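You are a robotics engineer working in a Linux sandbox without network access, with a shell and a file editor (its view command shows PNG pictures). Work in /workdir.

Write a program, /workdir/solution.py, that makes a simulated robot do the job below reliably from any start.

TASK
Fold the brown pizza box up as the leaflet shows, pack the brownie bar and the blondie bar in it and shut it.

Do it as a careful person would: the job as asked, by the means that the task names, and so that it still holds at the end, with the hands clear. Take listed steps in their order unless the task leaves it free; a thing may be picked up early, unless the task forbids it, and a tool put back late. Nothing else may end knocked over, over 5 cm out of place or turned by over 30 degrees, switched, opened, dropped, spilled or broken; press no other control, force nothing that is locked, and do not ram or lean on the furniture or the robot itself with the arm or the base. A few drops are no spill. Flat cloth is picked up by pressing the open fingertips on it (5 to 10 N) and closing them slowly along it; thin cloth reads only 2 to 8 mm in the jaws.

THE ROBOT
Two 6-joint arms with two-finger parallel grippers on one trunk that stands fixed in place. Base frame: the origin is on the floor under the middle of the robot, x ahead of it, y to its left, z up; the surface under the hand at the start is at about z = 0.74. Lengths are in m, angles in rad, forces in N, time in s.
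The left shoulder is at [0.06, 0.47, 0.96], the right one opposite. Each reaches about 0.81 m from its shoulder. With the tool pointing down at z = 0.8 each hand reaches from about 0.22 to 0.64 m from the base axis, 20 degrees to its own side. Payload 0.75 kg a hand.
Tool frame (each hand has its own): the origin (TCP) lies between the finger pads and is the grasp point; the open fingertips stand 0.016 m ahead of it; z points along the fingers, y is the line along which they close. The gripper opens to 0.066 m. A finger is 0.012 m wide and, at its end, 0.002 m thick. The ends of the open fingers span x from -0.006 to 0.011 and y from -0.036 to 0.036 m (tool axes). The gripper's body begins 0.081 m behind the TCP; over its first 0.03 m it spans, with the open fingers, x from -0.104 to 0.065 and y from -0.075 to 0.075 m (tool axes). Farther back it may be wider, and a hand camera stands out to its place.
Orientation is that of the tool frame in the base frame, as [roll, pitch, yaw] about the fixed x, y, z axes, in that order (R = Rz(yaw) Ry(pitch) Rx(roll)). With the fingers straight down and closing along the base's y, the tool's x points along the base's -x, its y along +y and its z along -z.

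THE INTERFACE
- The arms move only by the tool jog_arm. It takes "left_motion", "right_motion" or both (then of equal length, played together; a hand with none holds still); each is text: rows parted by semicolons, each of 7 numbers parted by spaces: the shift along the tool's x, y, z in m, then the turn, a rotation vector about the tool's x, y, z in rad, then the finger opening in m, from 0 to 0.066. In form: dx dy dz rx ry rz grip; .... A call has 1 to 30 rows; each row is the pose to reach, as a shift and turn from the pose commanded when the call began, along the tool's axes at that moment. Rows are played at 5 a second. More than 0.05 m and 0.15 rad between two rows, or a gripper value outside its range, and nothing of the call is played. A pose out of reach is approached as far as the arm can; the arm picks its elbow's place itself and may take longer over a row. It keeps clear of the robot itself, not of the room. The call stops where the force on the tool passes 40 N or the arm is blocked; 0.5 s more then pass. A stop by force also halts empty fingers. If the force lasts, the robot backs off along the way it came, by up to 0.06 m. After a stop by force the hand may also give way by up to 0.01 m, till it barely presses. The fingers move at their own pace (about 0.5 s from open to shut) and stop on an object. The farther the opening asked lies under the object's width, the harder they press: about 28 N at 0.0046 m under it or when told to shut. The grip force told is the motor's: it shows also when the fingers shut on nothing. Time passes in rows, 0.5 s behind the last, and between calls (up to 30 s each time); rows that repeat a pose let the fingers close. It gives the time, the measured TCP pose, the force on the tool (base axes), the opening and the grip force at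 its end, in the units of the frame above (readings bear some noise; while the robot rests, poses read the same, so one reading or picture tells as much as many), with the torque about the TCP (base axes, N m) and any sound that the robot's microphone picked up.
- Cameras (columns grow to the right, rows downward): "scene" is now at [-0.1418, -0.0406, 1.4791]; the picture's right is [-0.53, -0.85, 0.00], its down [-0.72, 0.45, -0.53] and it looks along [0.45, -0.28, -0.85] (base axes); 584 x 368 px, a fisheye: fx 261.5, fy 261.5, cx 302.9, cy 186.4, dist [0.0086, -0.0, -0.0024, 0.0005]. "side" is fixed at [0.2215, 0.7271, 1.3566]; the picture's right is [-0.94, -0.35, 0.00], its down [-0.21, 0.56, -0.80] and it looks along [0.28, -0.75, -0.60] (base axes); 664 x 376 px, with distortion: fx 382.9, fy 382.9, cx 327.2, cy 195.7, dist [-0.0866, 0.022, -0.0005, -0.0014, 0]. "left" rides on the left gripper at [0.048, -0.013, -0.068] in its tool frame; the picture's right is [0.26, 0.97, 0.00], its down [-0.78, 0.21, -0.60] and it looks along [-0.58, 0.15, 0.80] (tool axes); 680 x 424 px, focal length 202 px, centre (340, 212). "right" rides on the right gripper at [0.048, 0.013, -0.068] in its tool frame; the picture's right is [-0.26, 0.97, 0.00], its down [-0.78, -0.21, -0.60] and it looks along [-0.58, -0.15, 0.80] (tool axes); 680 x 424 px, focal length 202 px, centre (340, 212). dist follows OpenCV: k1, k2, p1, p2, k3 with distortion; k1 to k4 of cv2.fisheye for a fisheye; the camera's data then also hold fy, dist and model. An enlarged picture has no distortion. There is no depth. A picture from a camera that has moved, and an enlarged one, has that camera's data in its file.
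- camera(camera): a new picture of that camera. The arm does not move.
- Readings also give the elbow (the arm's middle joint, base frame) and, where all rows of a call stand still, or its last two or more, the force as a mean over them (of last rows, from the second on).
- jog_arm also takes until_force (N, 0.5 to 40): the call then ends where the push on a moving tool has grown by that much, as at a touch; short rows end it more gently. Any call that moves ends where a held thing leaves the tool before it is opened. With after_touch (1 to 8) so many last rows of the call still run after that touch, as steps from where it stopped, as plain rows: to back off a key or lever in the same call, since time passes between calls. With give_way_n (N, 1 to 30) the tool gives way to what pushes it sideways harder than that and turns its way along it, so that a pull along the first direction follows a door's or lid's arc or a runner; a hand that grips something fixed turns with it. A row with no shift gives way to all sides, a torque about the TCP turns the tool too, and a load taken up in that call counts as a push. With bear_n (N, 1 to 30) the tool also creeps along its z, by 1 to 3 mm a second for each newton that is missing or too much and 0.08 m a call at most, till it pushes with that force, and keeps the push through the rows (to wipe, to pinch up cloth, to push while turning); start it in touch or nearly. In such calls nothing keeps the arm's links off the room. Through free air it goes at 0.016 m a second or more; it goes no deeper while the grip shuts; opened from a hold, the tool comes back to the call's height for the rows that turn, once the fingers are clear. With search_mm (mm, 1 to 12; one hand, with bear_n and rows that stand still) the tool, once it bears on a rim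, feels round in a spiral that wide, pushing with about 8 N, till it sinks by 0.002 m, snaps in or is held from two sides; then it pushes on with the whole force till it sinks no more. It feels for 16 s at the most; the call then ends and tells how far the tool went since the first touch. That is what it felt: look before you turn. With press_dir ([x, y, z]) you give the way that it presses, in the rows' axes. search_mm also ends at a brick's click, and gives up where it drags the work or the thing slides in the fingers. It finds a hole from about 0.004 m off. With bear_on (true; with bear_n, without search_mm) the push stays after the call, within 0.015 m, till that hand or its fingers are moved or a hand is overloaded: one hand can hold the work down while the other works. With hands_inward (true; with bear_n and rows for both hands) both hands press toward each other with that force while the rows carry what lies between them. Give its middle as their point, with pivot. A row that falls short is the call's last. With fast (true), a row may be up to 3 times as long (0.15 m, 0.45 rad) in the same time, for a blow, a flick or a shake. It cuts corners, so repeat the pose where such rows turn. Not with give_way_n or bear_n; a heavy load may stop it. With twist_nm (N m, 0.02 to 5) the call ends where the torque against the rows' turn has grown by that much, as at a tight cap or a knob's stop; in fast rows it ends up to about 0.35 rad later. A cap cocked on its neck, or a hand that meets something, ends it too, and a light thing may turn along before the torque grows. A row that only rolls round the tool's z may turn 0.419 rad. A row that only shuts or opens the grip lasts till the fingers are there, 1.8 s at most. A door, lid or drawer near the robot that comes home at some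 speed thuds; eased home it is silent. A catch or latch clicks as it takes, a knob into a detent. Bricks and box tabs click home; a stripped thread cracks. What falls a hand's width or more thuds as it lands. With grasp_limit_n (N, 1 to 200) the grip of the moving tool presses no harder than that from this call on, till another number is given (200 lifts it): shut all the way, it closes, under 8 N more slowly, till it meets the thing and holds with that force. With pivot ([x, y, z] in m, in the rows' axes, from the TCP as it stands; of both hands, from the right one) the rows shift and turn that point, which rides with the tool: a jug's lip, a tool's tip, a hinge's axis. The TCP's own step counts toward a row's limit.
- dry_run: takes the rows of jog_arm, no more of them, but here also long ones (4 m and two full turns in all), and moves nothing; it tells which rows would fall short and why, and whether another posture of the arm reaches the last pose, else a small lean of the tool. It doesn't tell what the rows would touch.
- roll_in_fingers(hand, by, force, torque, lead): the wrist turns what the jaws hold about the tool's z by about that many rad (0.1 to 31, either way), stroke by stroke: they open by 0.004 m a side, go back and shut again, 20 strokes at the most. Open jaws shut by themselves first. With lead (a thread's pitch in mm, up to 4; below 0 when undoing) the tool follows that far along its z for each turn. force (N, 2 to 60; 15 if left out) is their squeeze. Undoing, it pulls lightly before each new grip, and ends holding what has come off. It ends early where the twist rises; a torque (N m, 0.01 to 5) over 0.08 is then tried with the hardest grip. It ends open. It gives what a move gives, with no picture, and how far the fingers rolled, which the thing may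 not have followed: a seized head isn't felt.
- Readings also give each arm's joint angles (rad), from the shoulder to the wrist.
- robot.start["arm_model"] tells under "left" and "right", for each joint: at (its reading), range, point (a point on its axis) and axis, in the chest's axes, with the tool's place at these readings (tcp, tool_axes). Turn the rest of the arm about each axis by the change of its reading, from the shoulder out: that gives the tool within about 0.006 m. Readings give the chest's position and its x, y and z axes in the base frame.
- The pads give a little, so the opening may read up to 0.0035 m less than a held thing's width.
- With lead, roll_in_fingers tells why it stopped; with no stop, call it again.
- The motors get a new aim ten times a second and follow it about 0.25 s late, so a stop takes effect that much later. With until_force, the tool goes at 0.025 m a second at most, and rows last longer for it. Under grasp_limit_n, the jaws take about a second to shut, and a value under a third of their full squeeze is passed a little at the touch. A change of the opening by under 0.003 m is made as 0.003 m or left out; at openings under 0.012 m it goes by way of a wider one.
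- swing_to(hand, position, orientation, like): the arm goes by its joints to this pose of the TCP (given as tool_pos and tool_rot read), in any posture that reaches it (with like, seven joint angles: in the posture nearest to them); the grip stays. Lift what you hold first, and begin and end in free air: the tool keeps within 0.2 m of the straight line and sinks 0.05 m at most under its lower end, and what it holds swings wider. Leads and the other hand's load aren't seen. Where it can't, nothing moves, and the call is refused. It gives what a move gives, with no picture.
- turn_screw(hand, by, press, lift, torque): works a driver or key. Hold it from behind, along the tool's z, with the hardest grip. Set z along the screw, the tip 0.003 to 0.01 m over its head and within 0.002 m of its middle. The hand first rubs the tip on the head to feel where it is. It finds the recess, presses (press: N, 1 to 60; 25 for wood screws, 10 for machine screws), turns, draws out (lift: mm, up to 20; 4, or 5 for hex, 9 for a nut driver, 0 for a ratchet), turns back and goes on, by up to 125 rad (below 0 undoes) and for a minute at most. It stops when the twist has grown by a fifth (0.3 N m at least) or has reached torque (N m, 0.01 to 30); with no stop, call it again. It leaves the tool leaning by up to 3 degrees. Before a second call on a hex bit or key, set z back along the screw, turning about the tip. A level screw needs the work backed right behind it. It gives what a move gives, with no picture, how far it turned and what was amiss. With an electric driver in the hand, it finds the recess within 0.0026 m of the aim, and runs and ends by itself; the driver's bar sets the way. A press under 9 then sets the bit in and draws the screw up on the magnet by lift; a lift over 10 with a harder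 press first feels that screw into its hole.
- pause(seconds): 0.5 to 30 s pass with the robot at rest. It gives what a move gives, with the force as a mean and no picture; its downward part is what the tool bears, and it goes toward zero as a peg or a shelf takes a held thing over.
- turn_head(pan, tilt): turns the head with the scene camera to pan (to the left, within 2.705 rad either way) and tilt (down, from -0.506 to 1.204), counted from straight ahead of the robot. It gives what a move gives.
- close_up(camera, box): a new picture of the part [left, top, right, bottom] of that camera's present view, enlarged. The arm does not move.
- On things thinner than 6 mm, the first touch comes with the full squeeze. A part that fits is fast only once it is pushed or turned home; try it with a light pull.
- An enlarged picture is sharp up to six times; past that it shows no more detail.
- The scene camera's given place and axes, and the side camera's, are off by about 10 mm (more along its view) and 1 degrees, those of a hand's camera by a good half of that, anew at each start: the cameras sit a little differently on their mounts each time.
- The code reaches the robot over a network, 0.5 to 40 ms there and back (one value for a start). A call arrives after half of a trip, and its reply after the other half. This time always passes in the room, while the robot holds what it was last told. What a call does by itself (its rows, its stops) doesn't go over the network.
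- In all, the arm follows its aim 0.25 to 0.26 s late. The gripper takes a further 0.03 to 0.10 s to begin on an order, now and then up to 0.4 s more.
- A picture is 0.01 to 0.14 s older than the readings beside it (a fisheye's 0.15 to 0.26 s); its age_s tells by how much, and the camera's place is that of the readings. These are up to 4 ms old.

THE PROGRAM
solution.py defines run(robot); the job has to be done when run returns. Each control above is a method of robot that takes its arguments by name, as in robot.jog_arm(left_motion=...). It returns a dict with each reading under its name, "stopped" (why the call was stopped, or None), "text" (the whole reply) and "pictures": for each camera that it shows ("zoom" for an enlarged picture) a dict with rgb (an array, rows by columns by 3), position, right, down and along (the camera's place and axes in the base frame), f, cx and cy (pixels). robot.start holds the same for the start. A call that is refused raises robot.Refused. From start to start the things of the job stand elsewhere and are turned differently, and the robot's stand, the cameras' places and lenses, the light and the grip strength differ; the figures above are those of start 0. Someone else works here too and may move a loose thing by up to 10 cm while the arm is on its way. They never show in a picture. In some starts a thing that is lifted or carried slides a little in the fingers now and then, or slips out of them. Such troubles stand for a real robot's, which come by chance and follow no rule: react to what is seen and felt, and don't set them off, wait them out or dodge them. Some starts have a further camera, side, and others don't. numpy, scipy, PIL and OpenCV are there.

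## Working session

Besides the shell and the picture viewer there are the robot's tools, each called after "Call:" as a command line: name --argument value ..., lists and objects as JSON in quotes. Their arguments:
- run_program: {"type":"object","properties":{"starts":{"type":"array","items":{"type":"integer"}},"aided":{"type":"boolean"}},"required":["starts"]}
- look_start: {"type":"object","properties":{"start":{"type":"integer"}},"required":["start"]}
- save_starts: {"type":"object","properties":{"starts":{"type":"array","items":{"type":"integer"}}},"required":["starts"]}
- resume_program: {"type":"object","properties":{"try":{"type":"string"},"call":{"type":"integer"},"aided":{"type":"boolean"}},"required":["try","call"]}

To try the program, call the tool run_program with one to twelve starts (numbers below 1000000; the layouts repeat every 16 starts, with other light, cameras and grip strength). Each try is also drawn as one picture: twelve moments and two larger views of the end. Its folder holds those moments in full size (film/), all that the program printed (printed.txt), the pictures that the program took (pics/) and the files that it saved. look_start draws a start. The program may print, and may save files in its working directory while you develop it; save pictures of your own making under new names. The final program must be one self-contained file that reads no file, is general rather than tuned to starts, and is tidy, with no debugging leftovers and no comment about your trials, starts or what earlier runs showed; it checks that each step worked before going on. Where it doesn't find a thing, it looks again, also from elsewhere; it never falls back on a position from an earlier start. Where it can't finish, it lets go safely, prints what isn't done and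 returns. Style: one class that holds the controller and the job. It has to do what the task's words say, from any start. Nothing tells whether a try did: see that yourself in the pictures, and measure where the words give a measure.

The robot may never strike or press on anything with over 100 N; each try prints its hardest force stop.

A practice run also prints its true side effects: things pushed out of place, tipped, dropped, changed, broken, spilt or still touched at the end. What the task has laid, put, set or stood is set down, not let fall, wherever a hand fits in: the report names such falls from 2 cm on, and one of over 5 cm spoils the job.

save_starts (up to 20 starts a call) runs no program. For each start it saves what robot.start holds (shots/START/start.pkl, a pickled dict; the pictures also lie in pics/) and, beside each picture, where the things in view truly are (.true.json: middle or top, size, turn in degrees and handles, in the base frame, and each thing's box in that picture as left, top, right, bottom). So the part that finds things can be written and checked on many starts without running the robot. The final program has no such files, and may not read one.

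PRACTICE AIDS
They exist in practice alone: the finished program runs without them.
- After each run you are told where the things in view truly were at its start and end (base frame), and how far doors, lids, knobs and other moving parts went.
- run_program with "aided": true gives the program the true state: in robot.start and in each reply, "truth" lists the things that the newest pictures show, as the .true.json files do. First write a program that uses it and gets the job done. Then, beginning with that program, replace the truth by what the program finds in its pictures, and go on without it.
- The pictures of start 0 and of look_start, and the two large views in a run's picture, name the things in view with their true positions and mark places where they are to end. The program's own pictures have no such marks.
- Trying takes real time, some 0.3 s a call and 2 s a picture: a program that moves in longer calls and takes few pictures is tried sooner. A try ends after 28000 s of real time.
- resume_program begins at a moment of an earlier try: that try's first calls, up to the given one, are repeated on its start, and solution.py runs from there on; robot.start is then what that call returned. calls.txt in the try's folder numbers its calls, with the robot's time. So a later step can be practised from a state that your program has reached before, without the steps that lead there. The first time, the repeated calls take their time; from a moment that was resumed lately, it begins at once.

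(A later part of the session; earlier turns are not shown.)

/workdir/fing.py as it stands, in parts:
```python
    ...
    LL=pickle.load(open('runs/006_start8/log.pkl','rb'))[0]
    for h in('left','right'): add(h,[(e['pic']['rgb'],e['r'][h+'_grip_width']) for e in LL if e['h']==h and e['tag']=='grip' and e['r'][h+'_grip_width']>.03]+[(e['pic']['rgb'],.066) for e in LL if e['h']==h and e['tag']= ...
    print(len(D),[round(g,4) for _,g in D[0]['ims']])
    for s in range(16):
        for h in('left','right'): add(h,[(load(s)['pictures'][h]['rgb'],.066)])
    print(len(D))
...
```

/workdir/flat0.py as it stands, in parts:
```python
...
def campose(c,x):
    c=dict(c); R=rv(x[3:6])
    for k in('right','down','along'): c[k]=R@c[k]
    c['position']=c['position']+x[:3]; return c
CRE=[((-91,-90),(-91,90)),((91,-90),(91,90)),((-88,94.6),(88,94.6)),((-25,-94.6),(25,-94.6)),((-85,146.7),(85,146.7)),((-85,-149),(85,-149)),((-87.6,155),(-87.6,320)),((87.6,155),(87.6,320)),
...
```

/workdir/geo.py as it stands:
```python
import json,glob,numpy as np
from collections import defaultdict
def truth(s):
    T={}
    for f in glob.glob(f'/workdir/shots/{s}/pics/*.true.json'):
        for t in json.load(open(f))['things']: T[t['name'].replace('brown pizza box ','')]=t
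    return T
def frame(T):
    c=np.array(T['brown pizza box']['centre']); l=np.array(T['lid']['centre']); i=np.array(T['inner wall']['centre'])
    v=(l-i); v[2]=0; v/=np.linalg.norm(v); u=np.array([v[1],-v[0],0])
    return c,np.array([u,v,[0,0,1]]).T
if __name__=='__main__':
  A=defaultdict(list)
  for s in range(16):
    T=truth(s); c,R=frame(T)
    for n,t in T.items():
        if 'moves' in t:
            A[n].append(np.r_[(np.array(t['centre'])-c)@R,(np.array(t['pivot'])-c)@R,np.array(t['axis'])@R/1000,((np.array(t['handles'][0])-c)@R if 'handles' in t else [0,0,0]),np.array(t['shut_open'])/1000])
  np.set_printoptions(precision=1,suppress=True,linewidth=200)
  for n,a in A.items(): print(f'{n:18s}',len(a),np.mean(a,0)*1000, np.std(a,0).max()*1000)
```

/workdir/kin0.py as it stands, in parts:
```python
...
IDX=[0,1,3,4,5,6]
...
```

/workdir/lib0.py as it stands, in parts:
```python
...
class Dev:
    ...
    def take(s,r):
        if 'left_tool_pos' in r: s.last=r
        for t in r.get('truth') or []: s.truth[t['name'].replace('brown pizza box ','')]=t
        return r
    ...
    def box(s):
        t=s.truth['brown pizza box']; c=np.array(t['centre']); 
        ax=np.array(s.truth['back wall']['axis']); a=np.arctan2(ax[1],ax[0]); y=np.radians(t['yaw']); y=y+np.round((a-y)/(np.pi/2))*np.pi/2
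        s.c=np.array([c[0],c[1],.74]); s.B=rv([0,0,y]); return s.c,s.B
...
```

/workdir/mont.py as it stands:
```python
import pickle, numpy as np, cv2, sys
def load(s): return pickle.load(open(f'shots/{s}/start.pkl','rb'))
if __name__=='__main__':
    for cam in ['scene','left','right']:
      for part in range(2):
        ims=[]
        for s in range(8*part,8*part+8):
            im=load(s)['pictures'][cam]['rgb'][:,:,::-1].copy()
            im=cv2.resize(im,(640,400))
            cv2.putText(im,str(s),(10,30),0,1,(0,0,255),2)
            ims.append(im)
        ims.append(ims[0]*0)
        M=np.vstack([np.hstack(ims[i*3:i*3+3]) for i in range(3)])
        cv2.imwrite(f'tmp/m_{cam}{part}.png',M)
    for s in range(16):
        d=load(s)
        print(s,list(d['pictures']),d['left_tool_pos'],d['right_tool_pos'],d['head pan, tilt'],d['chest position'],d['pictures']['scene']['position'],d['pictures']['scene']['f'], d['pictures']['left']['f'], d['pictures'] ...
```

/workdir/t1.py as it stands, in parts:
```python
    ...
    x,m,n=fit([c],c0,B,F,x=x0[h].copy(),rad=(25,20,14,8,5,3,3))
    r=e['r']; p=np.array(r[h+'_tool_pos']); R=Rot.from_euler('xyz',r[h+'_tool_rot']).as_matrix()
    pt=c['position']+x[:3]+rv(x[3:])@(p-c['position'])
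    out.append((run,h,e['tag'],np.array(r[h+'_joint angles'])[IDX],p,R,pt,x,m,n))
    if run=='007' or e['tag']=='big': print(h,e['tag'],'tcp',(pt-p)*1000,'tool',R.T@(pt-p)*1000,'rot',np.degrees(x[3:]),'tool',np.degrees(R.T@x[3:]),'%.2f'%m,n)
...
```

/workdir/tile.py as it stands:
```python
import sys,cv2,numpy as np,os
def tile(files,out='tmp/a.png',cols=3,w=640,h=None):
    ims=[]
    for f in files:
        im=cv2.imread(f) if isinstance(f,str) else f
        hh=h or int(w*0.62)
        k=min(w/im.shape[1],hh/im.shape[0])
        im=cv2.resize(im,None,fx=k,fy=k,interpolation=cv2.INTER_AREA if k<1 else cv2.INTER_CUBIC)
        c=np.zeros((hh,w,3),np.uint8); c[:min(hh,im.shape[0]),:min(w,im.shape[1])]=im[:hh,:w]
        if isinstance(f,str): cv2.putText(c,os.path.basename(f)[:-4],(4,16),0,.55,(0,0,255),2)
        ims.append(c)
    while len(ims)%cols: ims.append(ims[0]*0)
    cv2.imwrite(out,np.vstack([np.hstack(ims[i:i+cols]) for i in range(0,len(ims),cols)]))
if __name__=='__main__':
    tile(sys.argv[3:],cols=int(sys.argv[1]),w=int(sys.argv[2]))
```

View /workdir/tmp/a.png

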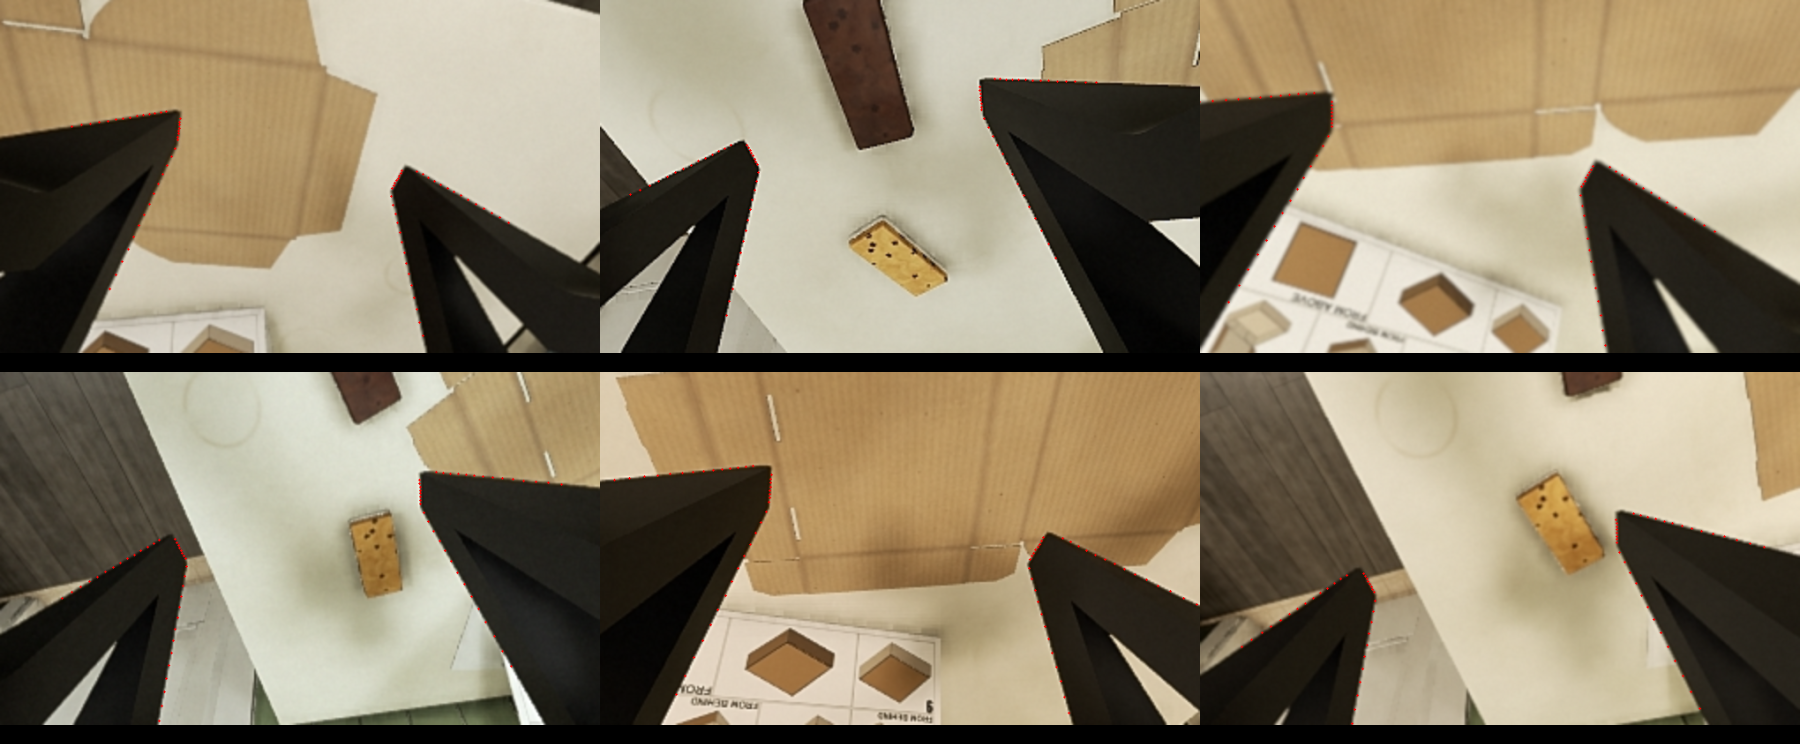

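```bash
cd /workdir
cat > lib1.py <<'E'
import numpy as np, pickle, time
from scipy.spatial.transform import Rotation as Rot
np.set_printoptions(precision=1,suppress=True,linewidth=200)
def rv(v): return Rot.from_rotvec(v).as_matrix()
def lg(R): return Rot.from_matrix(R).as_rotvec()
def unit(v): v=np.asarray(v,float); return v/np.linalg.norm(v)
def rx(a): c,s=np.cos(a),np.sin(a); return np.array([[1,0,0],[0,c,-s],[0,s,c]])
def ry(a): c,s=np.cos(a),np.sin(a); return np.array([[c,0,s],[0,1,0],[-s,0,c]])
def rz(a): c,s=np.cos(a),np.sin(a); return np.array([[c,-s,0],[s,c,0],[0,0,1]])
DOWN=np.diag([-1.,1,-1]); FL=np.array([[0,0,1],[0,1,0],[-1,0,0.]]); IDX=[0,1,3,4,5,6]
SG={'left':1,'right':-1}
LO=np.array([-3.05,-1.81,.035,-3.05,-1.83,-3.05]); HI=np.array([3.05,1.22,3.1,3.05,2.2,3.05])
CEN=np.array([0,17,11,0,2,0])*1e-3; HW=np.array([6,14,8,5,5,6])*1e-3; KP=np.array([150,265,227,100,100,50.])
def fk(q,sg,jac=False):
    R=rz(-sg*q[0]); p=np.array([60,470.*sg,960]); A=[np.array([0,0,-sg]),R[:,1]];P=[p,p]
    R=R@ry(q[1]); p=p+R@[60,0,300]; A+=[R[:,1]];P+=[p]
    R=R@ry(q[2]-np.pi/2); p=p+R[:,0]*300; A+=[-sg*R[:,0]];P+=[p]*3
    R=R@rx(-sg*q[3]); A+=[R[:,1]]
    R=R@ry(q[4]); A+=[-sg*R[:,0]]
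    R=R@rx(-sg*q[5]); p=p+R[:,0]*199.7
    if jac: A=np.array(A); return np.vstack([np.cross(A,p-np.array(P)).T/1000,A.T])
    return p,R@FL
def ik(p,R,sg,near):
    w=p-R[:,2]*199.7-[60,470*sg,960]; r=np.hypot(w[0],w[1]); d=np.hypot(r,w[2]); a=np.hypot(60,300); e=np.arctan2(60,300)
    if d>a+300-2: raise ValueError(f'reach {d:.0f}')
    q1=-sg*np.arctan2(w[1],w[0]); q2=np.arctan2(r,w[2])-np.arccos((a*a+d*d-9e4)/(2*a*d))-e
    q3=np.pi-np.arccos((a*a+9e4-d*d)/(600*a))+e
    M=(rz(-sg*q1)@ry(q2+q3-np.pi/2)).T@R@FL.T; best=None
    for s in(1,-1):
        q5=s*np.arccos(np.clip(M[0,0],-1,1)); q4=np.arctan2(s*M[1,0],-s*M[2,0]); q6=np.arctan2(s*M[0,1],s*M[0,2])
        q=np.array([q1,q2,q3,-sg*q4,q5,-sg*q6])
        if best is None or abs(q-near).sum()<abs(best-near).sum(): best=q
    return best
def axes(z,y):
    z=unit(z); y=np.asarray(y,float); y=unit(y-z*(z@y)); return np.array([np.cross(y,z),y,z]).T
def proj(c,P):
    d=P/1000-c['position']; x=d@c['right']; y=d@c['down']; z=d@c['along']
    a,b=x/z,y/z
    if c.get('model')=='fisheye':
        r=np.hypot(a,b); th=np.arctan(r); k=c['dist']; td=th*(1+k[0]*th**2+k[1]*th**4+k[2]*th**6+k[3]*th**8); a,b=a*td/r,b*td/r
    elif 'dist' in c:
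        k1,k2,p1,p2,k3=c['dist']; r2=a*a+b*b; s=1+k1*r2+k2*r2**2+k3*r2**3
        a,b=a*s+2*p1*a*b+p2*(r2+2*a*a), b*s+p1*(r2+2*b*b)+2*p2*a*b
    return c['f']*a+c['cx'],c.get('fy',c['f'])*b+c['cy']
HS=('left','right')
class Dev:
    def __init__(s,robot,state=None):
        s.r=robot; s.last=robot.start; s.truth={}; s.log=[]; s.n=0
        s.dq={'left':np.radians([-.8,-.1,-.1,.7,1.6,-3.4]),'right':np.radians([.8,.3,.1,-2.1,-.8,.2])}
        s.qc={h:s.qread(h) for h in HS}; s.qd={h:s.qread(h) for h in HS}; s.dir={h:np.zeros(6) for h in HS}; s.F={h:np.zeros(3) for h in HS}
        s.g={h:s.last[h+'_grip_width']*1000 for h in HS}
        s.take(robot.start); s.n=0
        if state: s.__dict__.update(pickle.load(open(state,'rb')))
    def save(s,name):
        print('CHECKPOINT',name,'call',s.n); pickle.dump({k:v for k,v in s.__dict__.items() if k not in('r','log','last')},open(name+'.pkl','wb'))
    def qread(s,h):
        return ik(np.array(s.last[h+'_tool_pos'])*1000,Rot.from_euler('xyz',s.last[h+'_tool_rot']).as_matrix(),SG[h],np.array(s.last[h+'_joint angles'])[IDX])
    def pose(s,h): return fk(s.qread(h)+s.dq[h],SG[h])
    def aim(s,h): return fk(s.qd[h]+s.dq[h],SG[h])
    def take(s,r):
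        s.n+=1
        if 'left_tool_pos' in r: s.last=r
        for t in r.get('truth') or []: s.truth[t['name'].replace('brown pizza box ','')]=t
        return r
    def jog(s,paths,free=False,**kw):
        a={}; n=max(len(p) for p in paths.values()); Q={}
        for h,path in paths.items():
            sg=SG[h]; path=path+[path[-1]]*(n-len(path)); qs=[]; qd=s.qd[h]
            for p,R,g,F in path:
                q=ik(p,R,sg,qd+s.dq[h])-s.dq[h]
                if (q<LO).any() or (q>HI).any(): raise ValueError(f'limit {q}')
                s.dir[h]=np.clip(s.dir[h]+(q-qd)/.002,-1,1); qd=q
                qs.append((q-CEN+HW*s.dir[h]+fk(q,sg,True)[:3].T@F/KP,g))
            Q[h]=qs; s.qd[h]=qd; s.g[h]=g; s.F[h]=F
        for i in range(0,n,30):
            for h in paths:
                p0,R0=fk(s.qc[h],SG[h]); rows=[]
                for q,g in Q[h][i:i+30]:
                    p,R=fk(q,SG[h]); rows.append(' '.join(f'{x:.6f}' for x in(*(R0.T@(p-p0)/1000),*lg(R0.T@R),g/1000)))
                a[h+'_motion']='; '.join(rows); s.qc[h]=q
            r=s.take(s.r.jog_arm(**a,**kw))
            if r['stopped']:
                print('STOP',r['stopped'])
                for h in paths: s.qd[h]=s.qread(h); s.qc[h]=s.qread(h)-CEN
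                break
        for h in paths:
            s.log.append((h,s.qread(h),s.qc[h].copy(),s.F[h],s.dir[h].copy(),s.last[h+'_force'],s.last[h+'_torque']))
            if free:
                q=s.qread(h); s.qc[h]=s.qc[h]+(q-s.qd[h]); s.qd[h]=q
        return r
    def line(s,h,p=None,R=None,g=None,F=(0,0,0),step=25,n=None,at=(0,0,0),start=None):
        p0,R0,g0,F0=start or (*s.aim(h),s.g[h],s.F[h]); at=np.array(at,float); p0=p0+R0@at
        p=p0 if p is None else np.array(p,float); R=R0 if R is None else R; g=g0 if g is None else g; F=np.array(F,float)
        w=lg(R0.T@R); n=n or max(1,int(np.ceil(max(np.linalg.norm(p-p0)/step,np.linalg.norm(w)/.09))))
        return [(p0+(p-p0)*t-R0@rv(w*t)@at,R0@rv(w*t),g,F0+(F-F0)*t) for t in np.arange(1,n+1)/n]
    def go(s,h,p=None,R=None,g=None,F=(0,0,0),step=25,n=None,at=(0,0,0),fix=0,**kw):
        path=s.line(h,p,R,g,F,step,n,at); r=s.jog({h:path+path[-1:]*(fix>0)},free=fix>0,**kw)
        for i in range(fix-1):
            if np.linalg.norm(s.pose(h)[0]-path[-1][0])>1.2: r=s.jog({h:path[-1:]*2},free=True)
        return r
    def chain(s,h,pts,**kw):
        path=[]
        for k in pts: path+=s.line(h,**{**kw,**k},start=path[-1] if path else None)
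        return path
    def show(s,h,tag='',at=(0,0,16)):
        p,R=s.pose(h); c,C=s.aim(h); at=np.array(at,float)
        print(tag,h,'at',s.loc(p+R@at),'err',s.B.T@(p+R@at-c-C@at),np.degrees(lg(R@C.T)),'F',s.B.T@s.last[h+'_force'],'g',s.last[h+'_grip_width'],s.last.get('sound') or '',flush=True)
    def box(s):
        t=s.truth['brown pizza box']; c=np.array(t['centre'])*1000
        ax=np.array(s.truth['back wall']['axis']); a=np.arctan2(ax[1],ax[0]); y=np.radians(t['yaw']); y=y+np.round((a-y)/(np.pi/2))*np.pi/2
        s.c=np.array([c[0],c[1],740]); s.B=rz(y); return s.c,s.B
    def W(s,u,v,z=0): return s.c+s.B@np.array([u,v,z])
    def loc(s,p): return (p-s.c)@s.B
    def D(s,u,v,z=0): return s.B@np.array([u,v,z],float)
    def ang(s,*n):
        t=s.truth['brown pizza box']
        print('   ',{k:s.truth[k]['now'] for k in (n or s.truth) if k in s.truth and 'now' in s.truth[k] and (n or abs(s.truth[k]['now'])>.5)},t['centre'],t['yaw'],t['tilt'],flush=True)
    def look(s,*c):
        for x in c: r=s.take(s.r.camera(camera=x))
        return r
    def pause(s,t): return s.take(s.r.pause(seconds=t))
    def zoom(s,cam,P,w=100):
        c=s.r.start['pictures'][cam] if cam=='side' and cam in s.r.start.get('pictures',{}) else s.look(cam)['pictures'][cam]
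        x,y=proj(c,np.array(P)); H,Wd=c['rgb'].shape[:2]; h=w*H/Wd
        x=np.clip(x,w,Wd-w); y=np.clip(y,h,H-h)
        return s.take(s.r.close_up(camera=cam,box=[int(x-w),int(y-h),int(x+w),int(y+h)]))
def sd(a): return np.sin(np.radians(a))
def cd(a): return np.cos(np.radians(a))
E
python3 - <<'E'
from lib1 import *
rng=np.random.default_rng(0)
for i in range(5):
    q=rng.uniform([-1,-.5,.5,-2,-1.5,-2],[1,1,2.5,2,2,2]); sg=(1,-1)[i%2]
    print(abs(ik(*fk(q,sg),sg,q+.1)-q).max())
E
cat > solution.py <<'E'
import sys; sys.path.insert(0,'/workdir')
from lib1 import *
def run(robot):
    d=Dev(robot); d.box()
    d.take(robot.turn_head(pan=0,tilt=.9))
    Rl=axes(d.D(0,-.5,-.87),d.D(1,0,0)); T=(1.5,0,16)
    d.go('left',d.W(0,40,40),Rl,at=T,fix=2); d.show('left')
    d.go('left',d.W(0,40,1.6),Rl,at=T,step=8); d.show('left')
    d.go('left',d.W(0,40,1.6),Rl,at=T,F=(0,0,-15),n=3); d.show('left'); d.look('left'); d.ang()
    d.save('held')
    at=(1.5,-34,16)
    for t in(60,45,30,15):
        R=axes(d.D(0,sd(t),-cd(t)),d.D(0,cd(t),sd(t)))
        d.go('right',d.W(0,-215,60),R,at=at); d.go('right',d.W(0,-215,15),R,at=at,fix=2); d.show('right',t,at)
        d.go('right',d.W(0,-215,0),R,at=at,step=5,F=(0,0,-3)); d.show('right',t,at)
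        for v in(-205,-200,-195,-185):
            d.go('right',d.W(0,v,0),R,at=at,step=3,F=(0,0,-3)); d.show('right',v,at); d.look('right'); d.ang()
        for z in(5,10):
            d.go('right',d.W(0,-185,z),R,at=at,step=3); d.show('right',z,at); d.look('right'); d.ang()
        d.go('right',d.W(0,-225,5),R,at=at,step=10); d.look('left'); d.ang()
    pickle.dump(d.log,open('log.pkl','wb'))
E
```

```text
2.55351295663786e-15
2.220446049250313e-16
3.3306690738754696e-16
1.2212453270876722e-15
4.440892098500626e-16
```

Call:
run_program --starts '[8]' --aided true

```text
start 8: the program ran to its end; ended at 59 s after 77 calls; force stops 0; side effects: bake box is still touched; picture: runs/008_start8/film.png
truly, at the start (base frame, m): brown pizza box middle [0.431, 0.024, 0.741], turned 6.0 degrees; brownie bar middle [0.35, -0.322, 0.75], turned 3.0 degrees; brown pizza box inside top [0.431, 0.025, 0.742], turned 6.0 degrees; blondie bar middle [0.568, -0.339, 0.75], turned 27.0 degrees; brown pizza box left side middle [0.314, 0.012, 0.741], turned to 0.0 degrees (shut 90.0, open 0.0); brown pizza box left back ear middle [0.303, 0.132, 0.741], turned to 0.0 degrees (shut 90.0, open 0.0); brown pizza box inner wall middle [0.448, -0.153, 0.741], turned to -0.0 degrees (shut 90.0, open 0.0); brown pizza box left front ear middle [0.327, -0.109, 0.741], turned to -0.0 degrees (shut 90.0, open 0.0); brown pizza box back wall middle [0.419, 0.144, 0.741], turned to -0.0 degrees (shut 90.0, open 0.0); brown pizza box wall top middle [0.445, -0.125, 0.741], turned to -0.0 degrees (shut 90.0, open 0.0); brown pizza box front wall middle [0.443, -0.096, 0.741], turned to -0.0 degrees (shut 90.0, open 0.0); brown pizza box left lid wing middle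 [0.3, 0.254, 0.741], turned to 0.0 degrees (shut 90.0, open 0.0); brown pizza box right front ear middle [0.559, -0.086, 0.741], turned to -0.0 degrees (shut 90.0, open 0.0); brown pizza box lid middle [0.408, 0.26, 0.741], turned to 0.0 degrees (shut 90.0, open 0.0); brown pizza box right side middle [0.548, 0.035, 0.741], turned to 0.0 degrees (shut 90.0, open 0.0); brown pizza box right back ear middle [0.536, 0.154, 0.741], turned to 0.0 degrees (shut 90.0, open 0.0)
truly, at the end (base frame, m): brown pizza box middle [0.436, 0.021, 0.741], turned 6.0 degrees; brownie bar middle [0.35, -0.322, 0.75], turned 3.0 degrees; brown pizza box inside top [0.435, 0.022, 0.742], turned 6.0 degrees; blondie bar middle [0.568, -0.339, 0.75], turned 27.0 degrees; brown pizza box inner wall middle [0.454, -0.155, 0.743], turned to 1.1 degrees (shut 90.0, open 0.0); brown pizza box wall top middle [0.451, -0.127, 0.741], turned to 1.0 degrees (shut 90.0, open 0.0); brown pizza box back wall middle [0.423, 0.141, 0.741], turned to 0.1 degrees (shut 90.0, open 0.0); brown pizza box front wall middle [0.448, -0.099, 0.741], turned to 0.4 degrees (shut 90.0, open 0.0); brown pizza box right side middle [0.552, 0.033, 0.741], turned to 0.1 degrees (shut 90.0, open 0.0); brown pizza box left side middle [0.319, 0.009, 0.741], turned to 0.1 degrees (shut 90.0, open 0.0); brown pizza box right back ear middle [0.539, 0.153, 0.741], turned to 0.1 degrees (shut 90.0, open 0.0); brown pizza box left front ear middle [0.332, -0.112, 0.741], turned to -0.0 degrees (shut 90.0, open 0.0); brown pizza box left back ear middle [0.307, 0.128, 0.741], turned to 0.1 degrees (shut 90.0, open 0.0); brown pizza box right front ear middle [0.564, -0.088, 0.741], turned to -0.0 degrees (shut 90.0, open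 0.0); brown pizza box lid middle [0.411, 0.257, 0.741], turned to -0.1 degrees (shut 90.0, open 0.0); brown pizza box right lid wing middle [0.518, 0.273, 0.741], turned to 0.0 degrees (shut 90.0, open 0.0)
truly, parts that move: brown pizza box left side turns from 90 (shut) to 0 (open) degrees: 0 at the start, 0 to 0.1 on the way, 0.1 at the end; brown pizza box left back ear turns from 90 (shut) to 0 (open) degrees: 0 at the start, 0 to 0.1 on the way, 0.1 at the end; brown pizza box inner wall turns from 90 (shut) to 0 (open) degrees: -0 at the start, -0 to 5.6 on the way, 1.1 at the end; brown pizza box left front ear turns from 90 (shut) to 0 (open) degrees: -0 at the start, -0 to -0 on the way, -0 at the end; brown pizza box back wall turns from 90 (shut) to 0 (open) degrees: -0 at the start, -0 to 0.1 on the way, 0.1 at the end; brown pizza box wall top turns from 90 (shut) to 0 (open) degrees: -0 at the start, -0 to 6.2 on the way, 1 at the end; brown pizza box front wall turns from 90 (shut) to 0 (open) degrees: -0 at the start, -0 to 10.5 on the way, 0.4 at the end; brown pizza box left lid wing turns from 90 (shut) to 0 (open) degrees: 0 at the start, 0 to 0 on the way, 0 at the end
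066 
-205 right at [   0.8 -213.3   -1.3] err [ 0.8 -8.3 -1.3] [-0.1  0.5 -0.9] F [-7.7 -7.2 11.3] g 0.066 
    {'inner wall': 1.1, 'wall top': 1.0} [0.435, 0.02, 0.741] 6.0 0
-200 right at [   2.6 -210.5   -1.3] err [  2.6 -10.5  -1.3] [-0.5  0.2 -0.9] F [-3.9 -5.6  5. ] g 0.066 
    {'inner wall': 1.0, 'wall top': 1.0} [0.435, 0.02, 0.741] 6.0 0
-195 right at [   3.7 -206.4   -1.5] err [  3.7 -11.4  -1.5] [-0.2 -0.  -0.9] F [-4.1 -6.9  5.9] g 0.066 
    {'inner wall': 1.0, 'wall top': 1.0} [0.435, 0.02, 0.741] 6.0 0
-185 right at [   6.7 -198.7   -1.5] err [  6.7 -13.7  -1.5] [-0.3 -0.3 -1.3] F [-4.1 -7.5  9.4] g 0.066 
    {'inner wall': 2.2, 'wall top': 2.4, 'front wall': 4.4} [0.435, 0.02, 0.741] 6.0 0
5 right at [   3.7 -193.4    4.4] err [ 3.7 -8.4 -0.6] [-0.3  0.  -0.8] F [ 1.9 -2.9 -3.6] g 0.066 
    {'inner wall': 4.6, 'wall top': 5.1, 'front wall': 7.4} [0.435, 0.02, 0.741] 6.0 0
10 right at [   0.9 -189.     8.3] err [ 0.9 -4.  -1.7] [-0.2  0.2 -0.4] F [ 0.9 -0.8 -3.3] g 0.066 
    {'inner wall': 5.6, 'wall top': 6.2, 'front wall': 10.5} [0.435, 0.02, 0.741] 6.0 0
    {'inner wall': 1.1, 'wall top': 1.0} [0.435, 0.02, 0.741] 6.0 0
15 right at [  -1.9 -215.3   15.9] err [ 0. -0. -0.] [0. 0. 0.] F [-4.  -2.3  0.4] g 0.066 
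15 right at [  -1.3 -214.7   -1.7] err [-1.3  0.3 -1.7] [ 0.4  0.2 -0.3] F [0.  1.4 8.5] g 0.0658 
-205 right at [   0.6 -212.6   -1.9] err [ 0.6 -7.6 -1.9] [-0.1  0.4 -1. ] F [-6.2 -6.   6.9] g 0.066 
    {'inner wall': 1.1, 'wall top': 1.0} [0.435, 0.02, 0.741] 6.0 0
-200 right at [   1.8 -210.1   -1.8] err [  1.8 -10.1  -1.8] [-0.4  0.3 -1.2] F [-5.7 -6.1  6.3] g 0.066 
    {'inner wall': 1.1, 'wall top': 1.0} [0.435, 0.02, 0.741] 6.0 0
-195 right at [   3.1 -206.7   -1.6] err [  3.1 -11.7  -1.6] [-0.5  0.2 -1.3] F [-6.3 -7.   6. ] g 0.066 
    {'inner wall': 1.1, 'wall top': 1.0} [0.435, 0.02, 0.741] 6.0 0
-185 right at [   3.8 -206.2   -1.7] err [  3.8 -21.2  -1.7] [-1.   0.8 -2.1] F [-11.6 -12.7  12.7] g 0.066 
    {'inner wall': 1.1, 'wall top': 1.0} [0.435, 0.02, 0.741] 6.0 0
5 right at [   4.2 -206.    -0.6] err [  4.2 -21.   -5.6] [-1.1  0.6 -2. ] F [ 0.1 -7.7 -2.9] g 0.066 
    {'inner wall': 1.1, 'wall top': 1.0, 'front wall': 0.7} [0.435, 0.021, 0.741] 6.0 0
10 right at [   6.1 -205.2    4.9] err [  6.1 -20.2  -5.1] [-0.8  0.2 -1.9] F [ 0.7 -5.7 -3.6] g 0.066 
    {'inner wall': 2.9, 'wall top': 3.1, 'front wall': 1.9} [0.436, 0.021, 0.741] 6.0 0
    {'inner wall': 1.1, 'wall top': 1.0} [0.436, 0.021, 0.741] 6.0 0
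```

```bash
cd /workdir; head -42 runs/008_start8/printed.txt | cut -c1-150
```

```text
 left at [-1.6 38.6 39.3] err [-0.  0. -0.] [0. 0. 0.] F [-0.9 -0.8  1.9] g 0.066 
 left at [ 3.6 35.4  8.5] err [ 3.6 -3.3  6.2] [-0.5 -0.4  0.6] F [-3.7  4.1  6.8] g 0.0658 
 left at [ 4.1 34.8  7.9] err [ 4.1 -3.9  5.5] [-0.8 -0.4  0.6] F [-1.8  4.7 20.6] g 0.0658 
    {} [0.434, 0.02, 0.741] 6.0 0
CHECKPOINT held call 6
60 right at [  -1.9 -213.4   15.9] err [ 0. -0.  0.] [0. 0. 0.] F [1.1 0.5 2. ] g 0.066 
60 right at [   1.2 -217.4   -1.3] err [ 1.2 -2.4 -1.3] [-0.4  0.2 -0.2] F [-6.8 -1.1  6. ] g 0.0655 
-205 right at [   4.9 -214.5   -0.9] err [ 4.9 -9.5 -0.9] [-0.4  0.6 -1.4] F [-4.8 -4.7  7. ] g 0.0655 
    {} [0.434, 0.02, 0.741] 6.0 0
-200 right at [   6.2 -211.7   -1.1] err [  6.2 -11.7  -1.1] [-0.4  0.4 -1.7] F [-5.9 -5.8  7.2] g 0.0655 
    {} [0.434, 0.02, 0.741] 6.0 0
-195 right at [   7.  -208.4   -1.3] err [  7.  -13.4  -1.3] [-0.4  0.2 -1.8] F [-2.1 -3.6  4.8] g 0.0655 
    {} [0.434, 0.02, 0.741] 6.0 0
-185 right at [   7.9 -206.3   -1.1] err [  7.9 -21.3  -1.1] [-0.5  0.6 -2.2] F [-11.4 -13.1  11. ] g 0.0655 
    {} [0.434, 0.02, 0.741] 6.0 0
5 right at [   8.1 -206.1    0.3] err [  8.1 -21.1  -4.7] [-1.3  0.3 -2. ] F [ 3.7 -6.9 -4.1] g 0.066 
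    {} [0.434, 0.02, 0.741] 6.0 0
10 right at [   8.  -205.4    6.1] err [  8.  -20.4  -3.9] [-1.4  0.3 -1.9] F [ 2.7 -6.7 -3.8] g 0.066 
    {'inner wall': 3.4, 'wall top': 3.5} [0.434, 0.02, 0.741] 6.0 0
    {'inner wall': 0.8, 'wall top': 0.7, 'front wall': 0.8} [0.434, 0.02, 0.741] 6.0 0
45 right at [   0.5 -215.9   13.9] err [ 0. -0.  0.] [0. 0. 0.] F [ 1.2 -0.8  2.8] g 0.066 
45 right at [  -1.  -215.7   -1.1] err [-1.  -0.7 -1.1] [-0.2  0.1  0.1] F [-3.5 -2.6  4.8] g 0.0658 
-205 right at [   1.7 -213.3   -1. ] err [ 1.7 -8.3 -1. ] [-0.1  0.5 -1.2] F [-4.7 -5.5  8.1] g 0.0655 
    {'inner wall': 0.8, 'wall top': 0.7, 'front wall': 0.8} [0.434, 0.02, 0.741] 6.0 0
-200 right at [   3.6 -210.    -1.1] err [  3.6 -10.   -1.1] [-0.1  0.2 -1.4] F [-4.9 -5.4  7.5] g 0.0658 
    {'inner wall': 0.8, 'wall top': 0.7, 'front wall': 0.8} [0.434, 0.02, 0.741] 6.0 0
-195 right at [   4.4 -206.1   -1.1] err [  4.4 -11.1  -1.1] [-0.2  0.1 -1.6] F [-4.5 -6.6  6.8] g 0.066 
    {'inner wall': 0.8, 'wall top': 0.7, 'front wall': 0.8} [0.434, 0.02, 0.741] 6.0 0
-185 right at [   4.1 -192.9   -0.9] err [ 4.1 -7.9 -0.9] [-0.2 -0.  -1.2] F [-3.2 -3.8  6.2] g 0.066 
    {'inner wall': 2.1, 'wall top': 2.3, 'front wall': 4.7} [0.434, 0.02, 0.741] 6.0 0
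5 right at [   0.7 -188.2    5.3] err [ 0.7 -3.2  0.3] [-0.1  0.1 -0.3] F [ 3.8 -0.8 -3.2] g 0.066 
    {'inner wall': 4.1, 'wall top': 4.5, 'front wall': 7.3} [0.434, 0.02, 0.741] 6.0 0
10 right at [  -0.9 -187.1   10.9] err [-0.9 -2.1  0.9] [-0.1  0.1 -0.1] F [ 5.6  0.4 -4.3] g 0.066 
    {'inner wall': 4.4, 'wall top': 4.9, 'front wall': 10.1} [0.434, 0.02, 0.741] 6.0 0
    {'inner wall': 1.1, 'wall top': 1.0} [0.435, 0.02, 0.741] 6.0 0
30 right at [   0.3 -215.3   15.7] err [-0. -0.  0.] [0. 0. 0.] F [0.4 0.7 1.4] g 0.066 
30 right at [  -1.8 -215.6   -1.5] err [-1.8 -0.6 -1.5] [0.2 0.1 0.1] F [-0.3 -2.9  6.8] g 0.066 
-205 right at [   0.8 -213.3   -1.3] err [ 0.8 -8.3 -1.3] [-0.1  0.5 -0.9] F [-7.7 -7.2 11.3] g 0.066 
    {'inner wall': 1.1, 'wall top': 1.0} [0.435, 0.02, 0.741] 6.0 0
-200 right at [   2.6 -210.5   -1.3] err [  2.6 -10.5  -1.3] [-0.5  0.2 -0.9] F [-3.9 -5.6  5. ] g 0.066 
    {'inner wall': 1.0, 'wall top': 1.0} [0.435, 0.02, 0.741] 6.0 0
-195 right at [   3.7 -206.4   -1.5] err [  3.7 -11.4  -1.5] [-0.2 -0.  -0.9] F [-4.1 -6.9  5.9] g 0.066 
```

```bash
cd /workdir; python3 - <<'E'
from lib1 import *
from mont import load
from tile import tile
import cv2
ims=[]
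for s,cam in((12,'scene'),(8,'side'),(9,'scene'),(3,'side')):
    c=load(s)['pictures'][cam]; im=cv2.resize(c['rgb'][:,:,::-1],None,fx=1.5,fy=1.5)
    im=(255*(im/255.)**.7).astype(np.uint8)
    for x,col in((150,(0,0,255)),(170,(0,255,0)),(190,(255,0,0))):
        for y in range(-600,601,50):
            X,Y=proj(c,np.array([x,y,833.])); cv2.circle(im,(int(X*1.5),int(Y*1.5)),2,col,-1)
    ims.append(im)
tile(ims,cols=2,w=900)
E
cat > solution.py <<'E'
import sys; sys.path.insert(0,'/workdir')
from lib1 import *
def run(robot):
    d=Dev(robot); d.box()
    d.take(robot.turn_head(pan=0,tilt=.9))
    Rl=axes(d.D(0,-.5,-.87),d.D(1,0,0)); T=(1.5,0,16)
    d.go('left',d.W(20,90,40),Rl,at=T,fix=2)
    d.go('left',d.W(20,90,8),Rl,at=T,step=8)
    d.go('left',d.W(20,90,8),Rl,at=T,F=(0,0,-15),n=3); d.show('left'); d.look('left'); d.ang(); d.box()
    at=(1.5,-34,16); t=35
    R=axes(d.D(sd(t),0,-cd(t)),d.D(cd(t),0,sd(t)))
    d.go('right',d.W(-153,-40,60),R,at=at); d.go('right',d.W(-153,-40,12),R,at=at,fix=2); d.show('right',t,at)
    d.go('right',d.W(-153,-40,-1),R,at=at,step=5); d.show('right',t,at)
    for u in(-140,-130,-120):
        d.go('right',d.W(u,-40,-1),R,at=at,step=3); d.show('right',u,at); d.look('right'); d.ang()
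    R2=axes(d.D(0,sd(15),-cd(15)),d.D(1,0,0))
    d.go('right',d.W(-122,-40,12),R2,at=at,step=3); d.show('right',u,at); d.look('right'); d.ang()
    for A in(50,90,120,150):
        d.jog({'right':d.chain('right',[dict(p=d.W(-93-35*cd(a),-40,35*sd(a))) for a in range(20,A+1,10)],at=at)}); d.show('right',A,at); d.look('right','left'); d.ang()
        d.jog({'right':d.chain('right',[dict(p=d.W(-93-35*cd(a),-40,35*sd(a))) for a in range(A,9,-10)],at=at)}); d.look('right'); d.ang()
        d.pause(5); d.look('right'); d.ang()
    d.pause(30); d.look('right'); d.ang()
    d.pause(30); d.look('right'); d.ang()
    d.look('scene')
E
```

```text
(no output)
```

Call:
run_program --starts '[8]' --aided true

```text
start 8: the program crashed; ended at 9 s after 6 calls; force stops 0; side effects: bake box back is still touched; picture: runs/009_start8/film.png
truly, at the start (base frame, m): brown pizza box middle [0.431, 0.024, 0.741], turned 6.0 degrees; brownie bar middle [0.35, -0.322, 0.75], turned 3.0 degrees; brown pizza box inside top [0.431, 0.025, 0.742], turned 6.0 degrees; blondie bar middle [0.568, -0.339, 0.75], turned 27.0 degrees; brown pizza box left side middle [0.314, 0.012, 0.741], turned to 0.0 degrees (shut 90.0, open 0.0); brown pizza box left back ear middle [0.303, 0.132, 0.741], turned to 0.0 degrees (shut 90.0, open 0.0); brown pizza box inner wall middle [0.448, -0.153, 0.741], turned to -0.0 degrees (shut 90.0, open 0.0); brown pizza box left front ear middle [0.327, -0.109, 0.741], turned to -0.0 degrees (shut 90.0, open 0.0); brown pizza box back wall middle [0.419, 0.144, 0.741], turned to -0.0 degrees (shut 90.0, open 0.0); brown pizza box wall top middle [0.445, -0.125, 0.741], turned to -0.0 degrees (shut 90.0, open 0.0); brown pizza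 box front wall middle [0.443, -0.096, 0.741], turned to -0.0 degrees (shut 90.0, open 0.0); brown pizza box left lid wing middle [0.3, 0.254, 0.741], turned to 0.0 degrees (shut 90.0, open 0.0); brown pizza box right front ear middle [0.559, -0.086, 0.741], turned to -0.0 degrees (shut 90.0, open 0.0); brown pizza box lid middle [0.408, 0.26, 0.741], turned to 0.0 degrees (shut 90.0, open 0.0); brown pizza box right side middle [0.548, 0.035, 0.741], turned to 0.0 degrees (shut 90.0, open 0.0); brown pizza box right back ear middle [0.536, 0.154, 0.741], turned to 0.0 degrees (shut 90.0, open 0.0)
truly, at the end (base frame, m): brown pizza box middle [0.431, 0.023, 0.741], turned 6.0 degrees; brownie bar middle [0.35, -0.322, 0.75], turned 3.0 degrees; brown pizza box inside top [0.431, 0.025, 0.742], turned 6.0 degrees; blondie bar middle [0.568, -0.339, 0.75], turned 27.0 degrees; brown pizza box back wall middle [0.42, 0.144, 0.741], turned to 0.1 degrees (shut 90.0, open 0.0); brown pizza box right back ear middle [0.536, 0.154, 0.741], turned to 0.1 degrees (shut 90.0, open 0.0); brown pizza box right side middle [0.548, 0.035, 0.741], turned to 0.1 degrees (shut 90.0, open 0.0); brown pizza box left back ear middle [0.303, 0.132, 0.741], turned to 0.1 degrees (shut 90.0, open 0.0); brown pizza box lid middle [0.408, 0.26, 0.741], turned to -0.1 degrees (shut 90.0, open 0.0); brown pizza box left side middle [0.315, 0.012, 0.741], turned to 0.0 degrees (shut 90.0, open 0.0); brown pizza box right lid wing middle [0.516, 0.274, 0.741], turned to 0.0 degrees (shut 90.0, open 0.0); brown pizza box left lid wing middle [0.3, 0.253, 0.741], turned to 0.0 degrees (shut 90.0, open 0.0); brown pizza box front wall middle [0.443, -0.097, 0.741], turned to -0.0 degrees (shut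 90.0, open 0.0); brown pizza box right front ear middle [0.559, -0.086, 0.741], turned to -0.0 degrees (shut 90.0, open 0.0); brown pizza box wall top middle [0.445, -0.125, 0.741], turned to -0.0 degrees (shut 90.0, open 0.0); brown pizza box lid flap middle [0.397, 0.372, 0.741], turned to -0.0 degrees (shut 90.0, open 0.0)
truly, parts that move: brown pizza box left side turns from 90 (shut) to 0 (open) degrees: 0 at the start, 0 to 0 on the way, 0 at the end; brown pizza box left back ear turns from 90 (shut) to 0 (open) degrees: 0 at the start, 0 to 0.1 on the way, 0.1 at the end; brown pizza box inner wall turns from 90 (shut) to 0 (open) degrees: -0 at the start, -0 to -0 on the way, -0 at the end; brown pizza box left front ear turns from 90 (shut) to 0 (open) degrees: -0 at the start, -0 to -0 on the way, -0 at the end; brown pizza box back wall turns from 90 (shut) to 0 (open) degrees: -0 at the start, -0 to 0.1 on the way, 0.1 at the end; brown pizza box wall top turns from 90 (shut) to 0 (open) degrees: -0 at the start, -0 to -0 on the way, -0 at the end; brown pizza box front wall turns from 90 (shut) to 0 (open) degrees: -0 at the start, -0 to -0 on the way, -0 at the end; brown pizza box left lid wing turns from 90 (shut) to 0 (open) degrees: 0 at the start, 0 to 0 on the way, 0 at the end
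 left at [20.3 88.9  7.6] err [ 0.3  0.2 -1.2] [-0.3 -0.3 -0. ] F [ 1.2  1.1 16.6] g 0.0658 
    {} [0.431, 0.023, 0.741] 6.0 0
Traceback (most recent call last):
  File "solution.py", line 12, in run
    d.go('right',d.W(-153,-40,60),R,at=at); d.go('right',d.W(-153,-40,12),R,at=at,fix=2); d.show('right',t,at)
    ~~~~^^^^^^^^^^^^^^^^^^^^^^^^^^^^^^^^^^
  File "/workdir/lib1.py", line 97, in go
    path=s.line(h,p,R,g,F,step,n,at); r=s.jog({h:path+path[-1:]*(fix>0)},free=fix>0,**kw)
                                        ~~~~~^^^^^^^^^^^^^^^^^^^^^^^^^^^^^^^^^^^^^^^^^^^^
  File "/workdir/lib1.py", line 71, in jog
    if (q<LO).any() or (q>HI).any(): raise ValueError(f'limit {q}')
                                     ^^^^^^^^^^^^^^^^^^^^^^^^^^^^^^
ValueError: limit [ 1.2  0.5  1.7 -0.7  0.8 -3.1]
```

View /workdir/tmp/a.png

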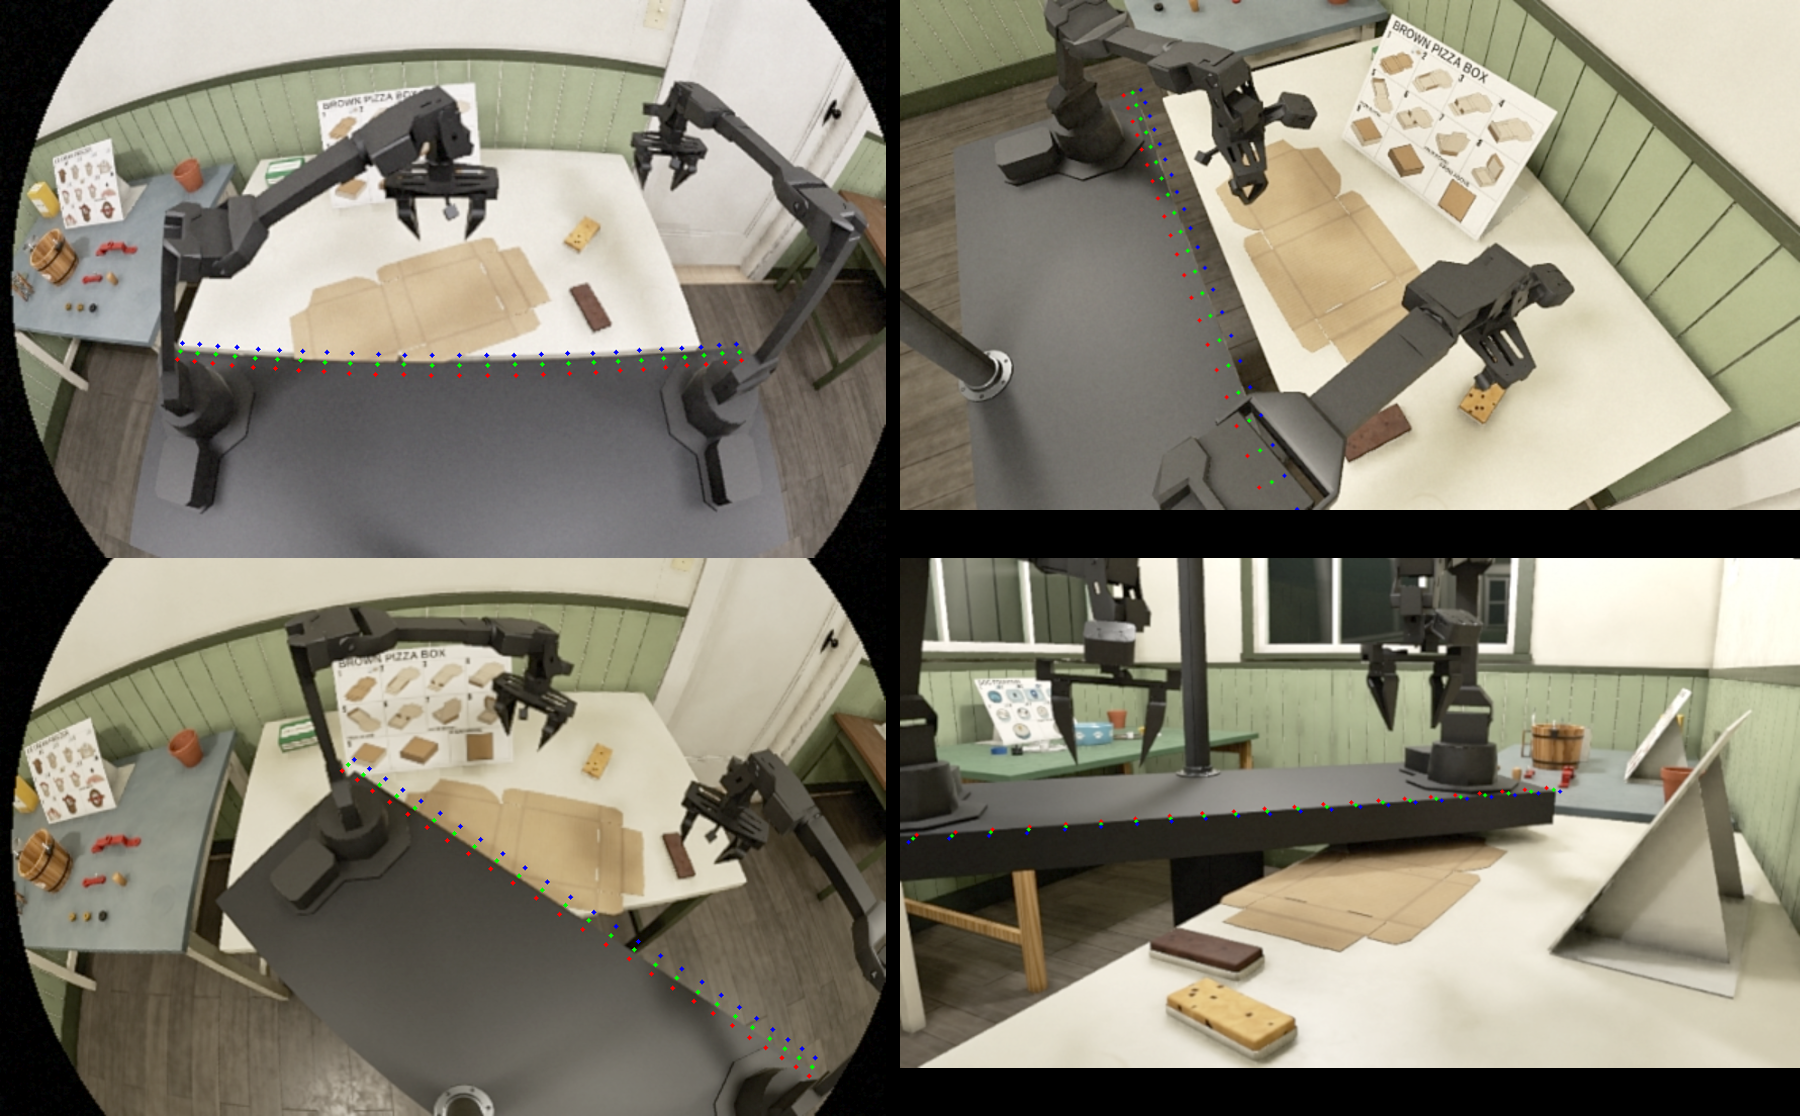

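```bash
cd /workdir
cat > mock.py <<'E'
import sys,pickle,runpy,json,glob
from lib1 import *
class Mock:
    class Refused(Exception): pass
    def __init__(s,n):
        s.start=pickle.load(open(f'/workdir/shots/{n}/start.pkl','rb'))
        s.start['truth']=[t for f in glob.glob(f'/workdir/shots/{n}/pics/*.true.json') for t in json.load(open(f))['things']]
        s.st=dict(s.start); s.t=0
    def jog_arm(s,**k):
        st=dict(s.st)
        for h in HS:
            if h+'_motion' not in k: continue
            p=np.array(st[h+'_tool_pos']);R=Rot.from_euler('xyz',st[h+'_tool_rot']).as_matrix(); q=np.array(st[h+'_joint angles'])[IDX]; pr=np.zeros(7)
            rows=k[h+'_motion'].split(';')
            for row in rows:
                x=np.array(row.split(),float)
                assert np.linalg.norm(x[:3]-pr[:3])<.05 and np.linalg.norm(lg(rv(pr[3:6]).T@rv(x[3:6])))<.15,'row too long'
                pr=x; P,Q=p+R@x[:3],R@rv(x[3:6]); q2=ik(P*1000,Q,SG[h],q)
                if abs(q2-q).max()>.35: print('FAST JOINT',h,q2-q)
                q=q2
            st[h+'_tool_pos']=P; st[h+'_tool_rot']=Rot.from_matrix(Q).as_euler('xyz'); st[h+'_joint angles']=np.insert(q,2,0); st[h+'_grip_width']=x[6]
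        s.t+=len(rows)*.2+.5; s.st=st; return st
    def __getattr__(s,n):
        def f(**k):
            s.t+=k.get('seconds',0); return s.st
        return f
if __name__=='__main__':
    import io,contextlib,os
    m=Mock(int(sys.argv[1])); f=io.StringIO(); os.chdir('/workdir/tmp')
    try:
        with contextlib.redirect_stdout(f): runpy.run_path('/workdir/solution.py')['run'](m)
    finally: print([l for l in f.getvalue().split('\n') if 'FAST' in l or 'WARN' in l][:8],'time',m.t)
E
sed -i "s/at=(1.5,-34,16); t=35/at=(1.5,34,16); t=35/; s/d.D(cd(t),0,sd(t)))/-d.D(cd(t),0,sd(t)))/; s/R2=axes(d.D(0,sd(15),-cd(15)),d.D(1,0,0))/R2=axes(d.D(0,sd(15),-cd(15)),d.D(-1,0,0))/" solution.py; python3 mock.py 8
```

```text
[] time 120.80000000000001
```

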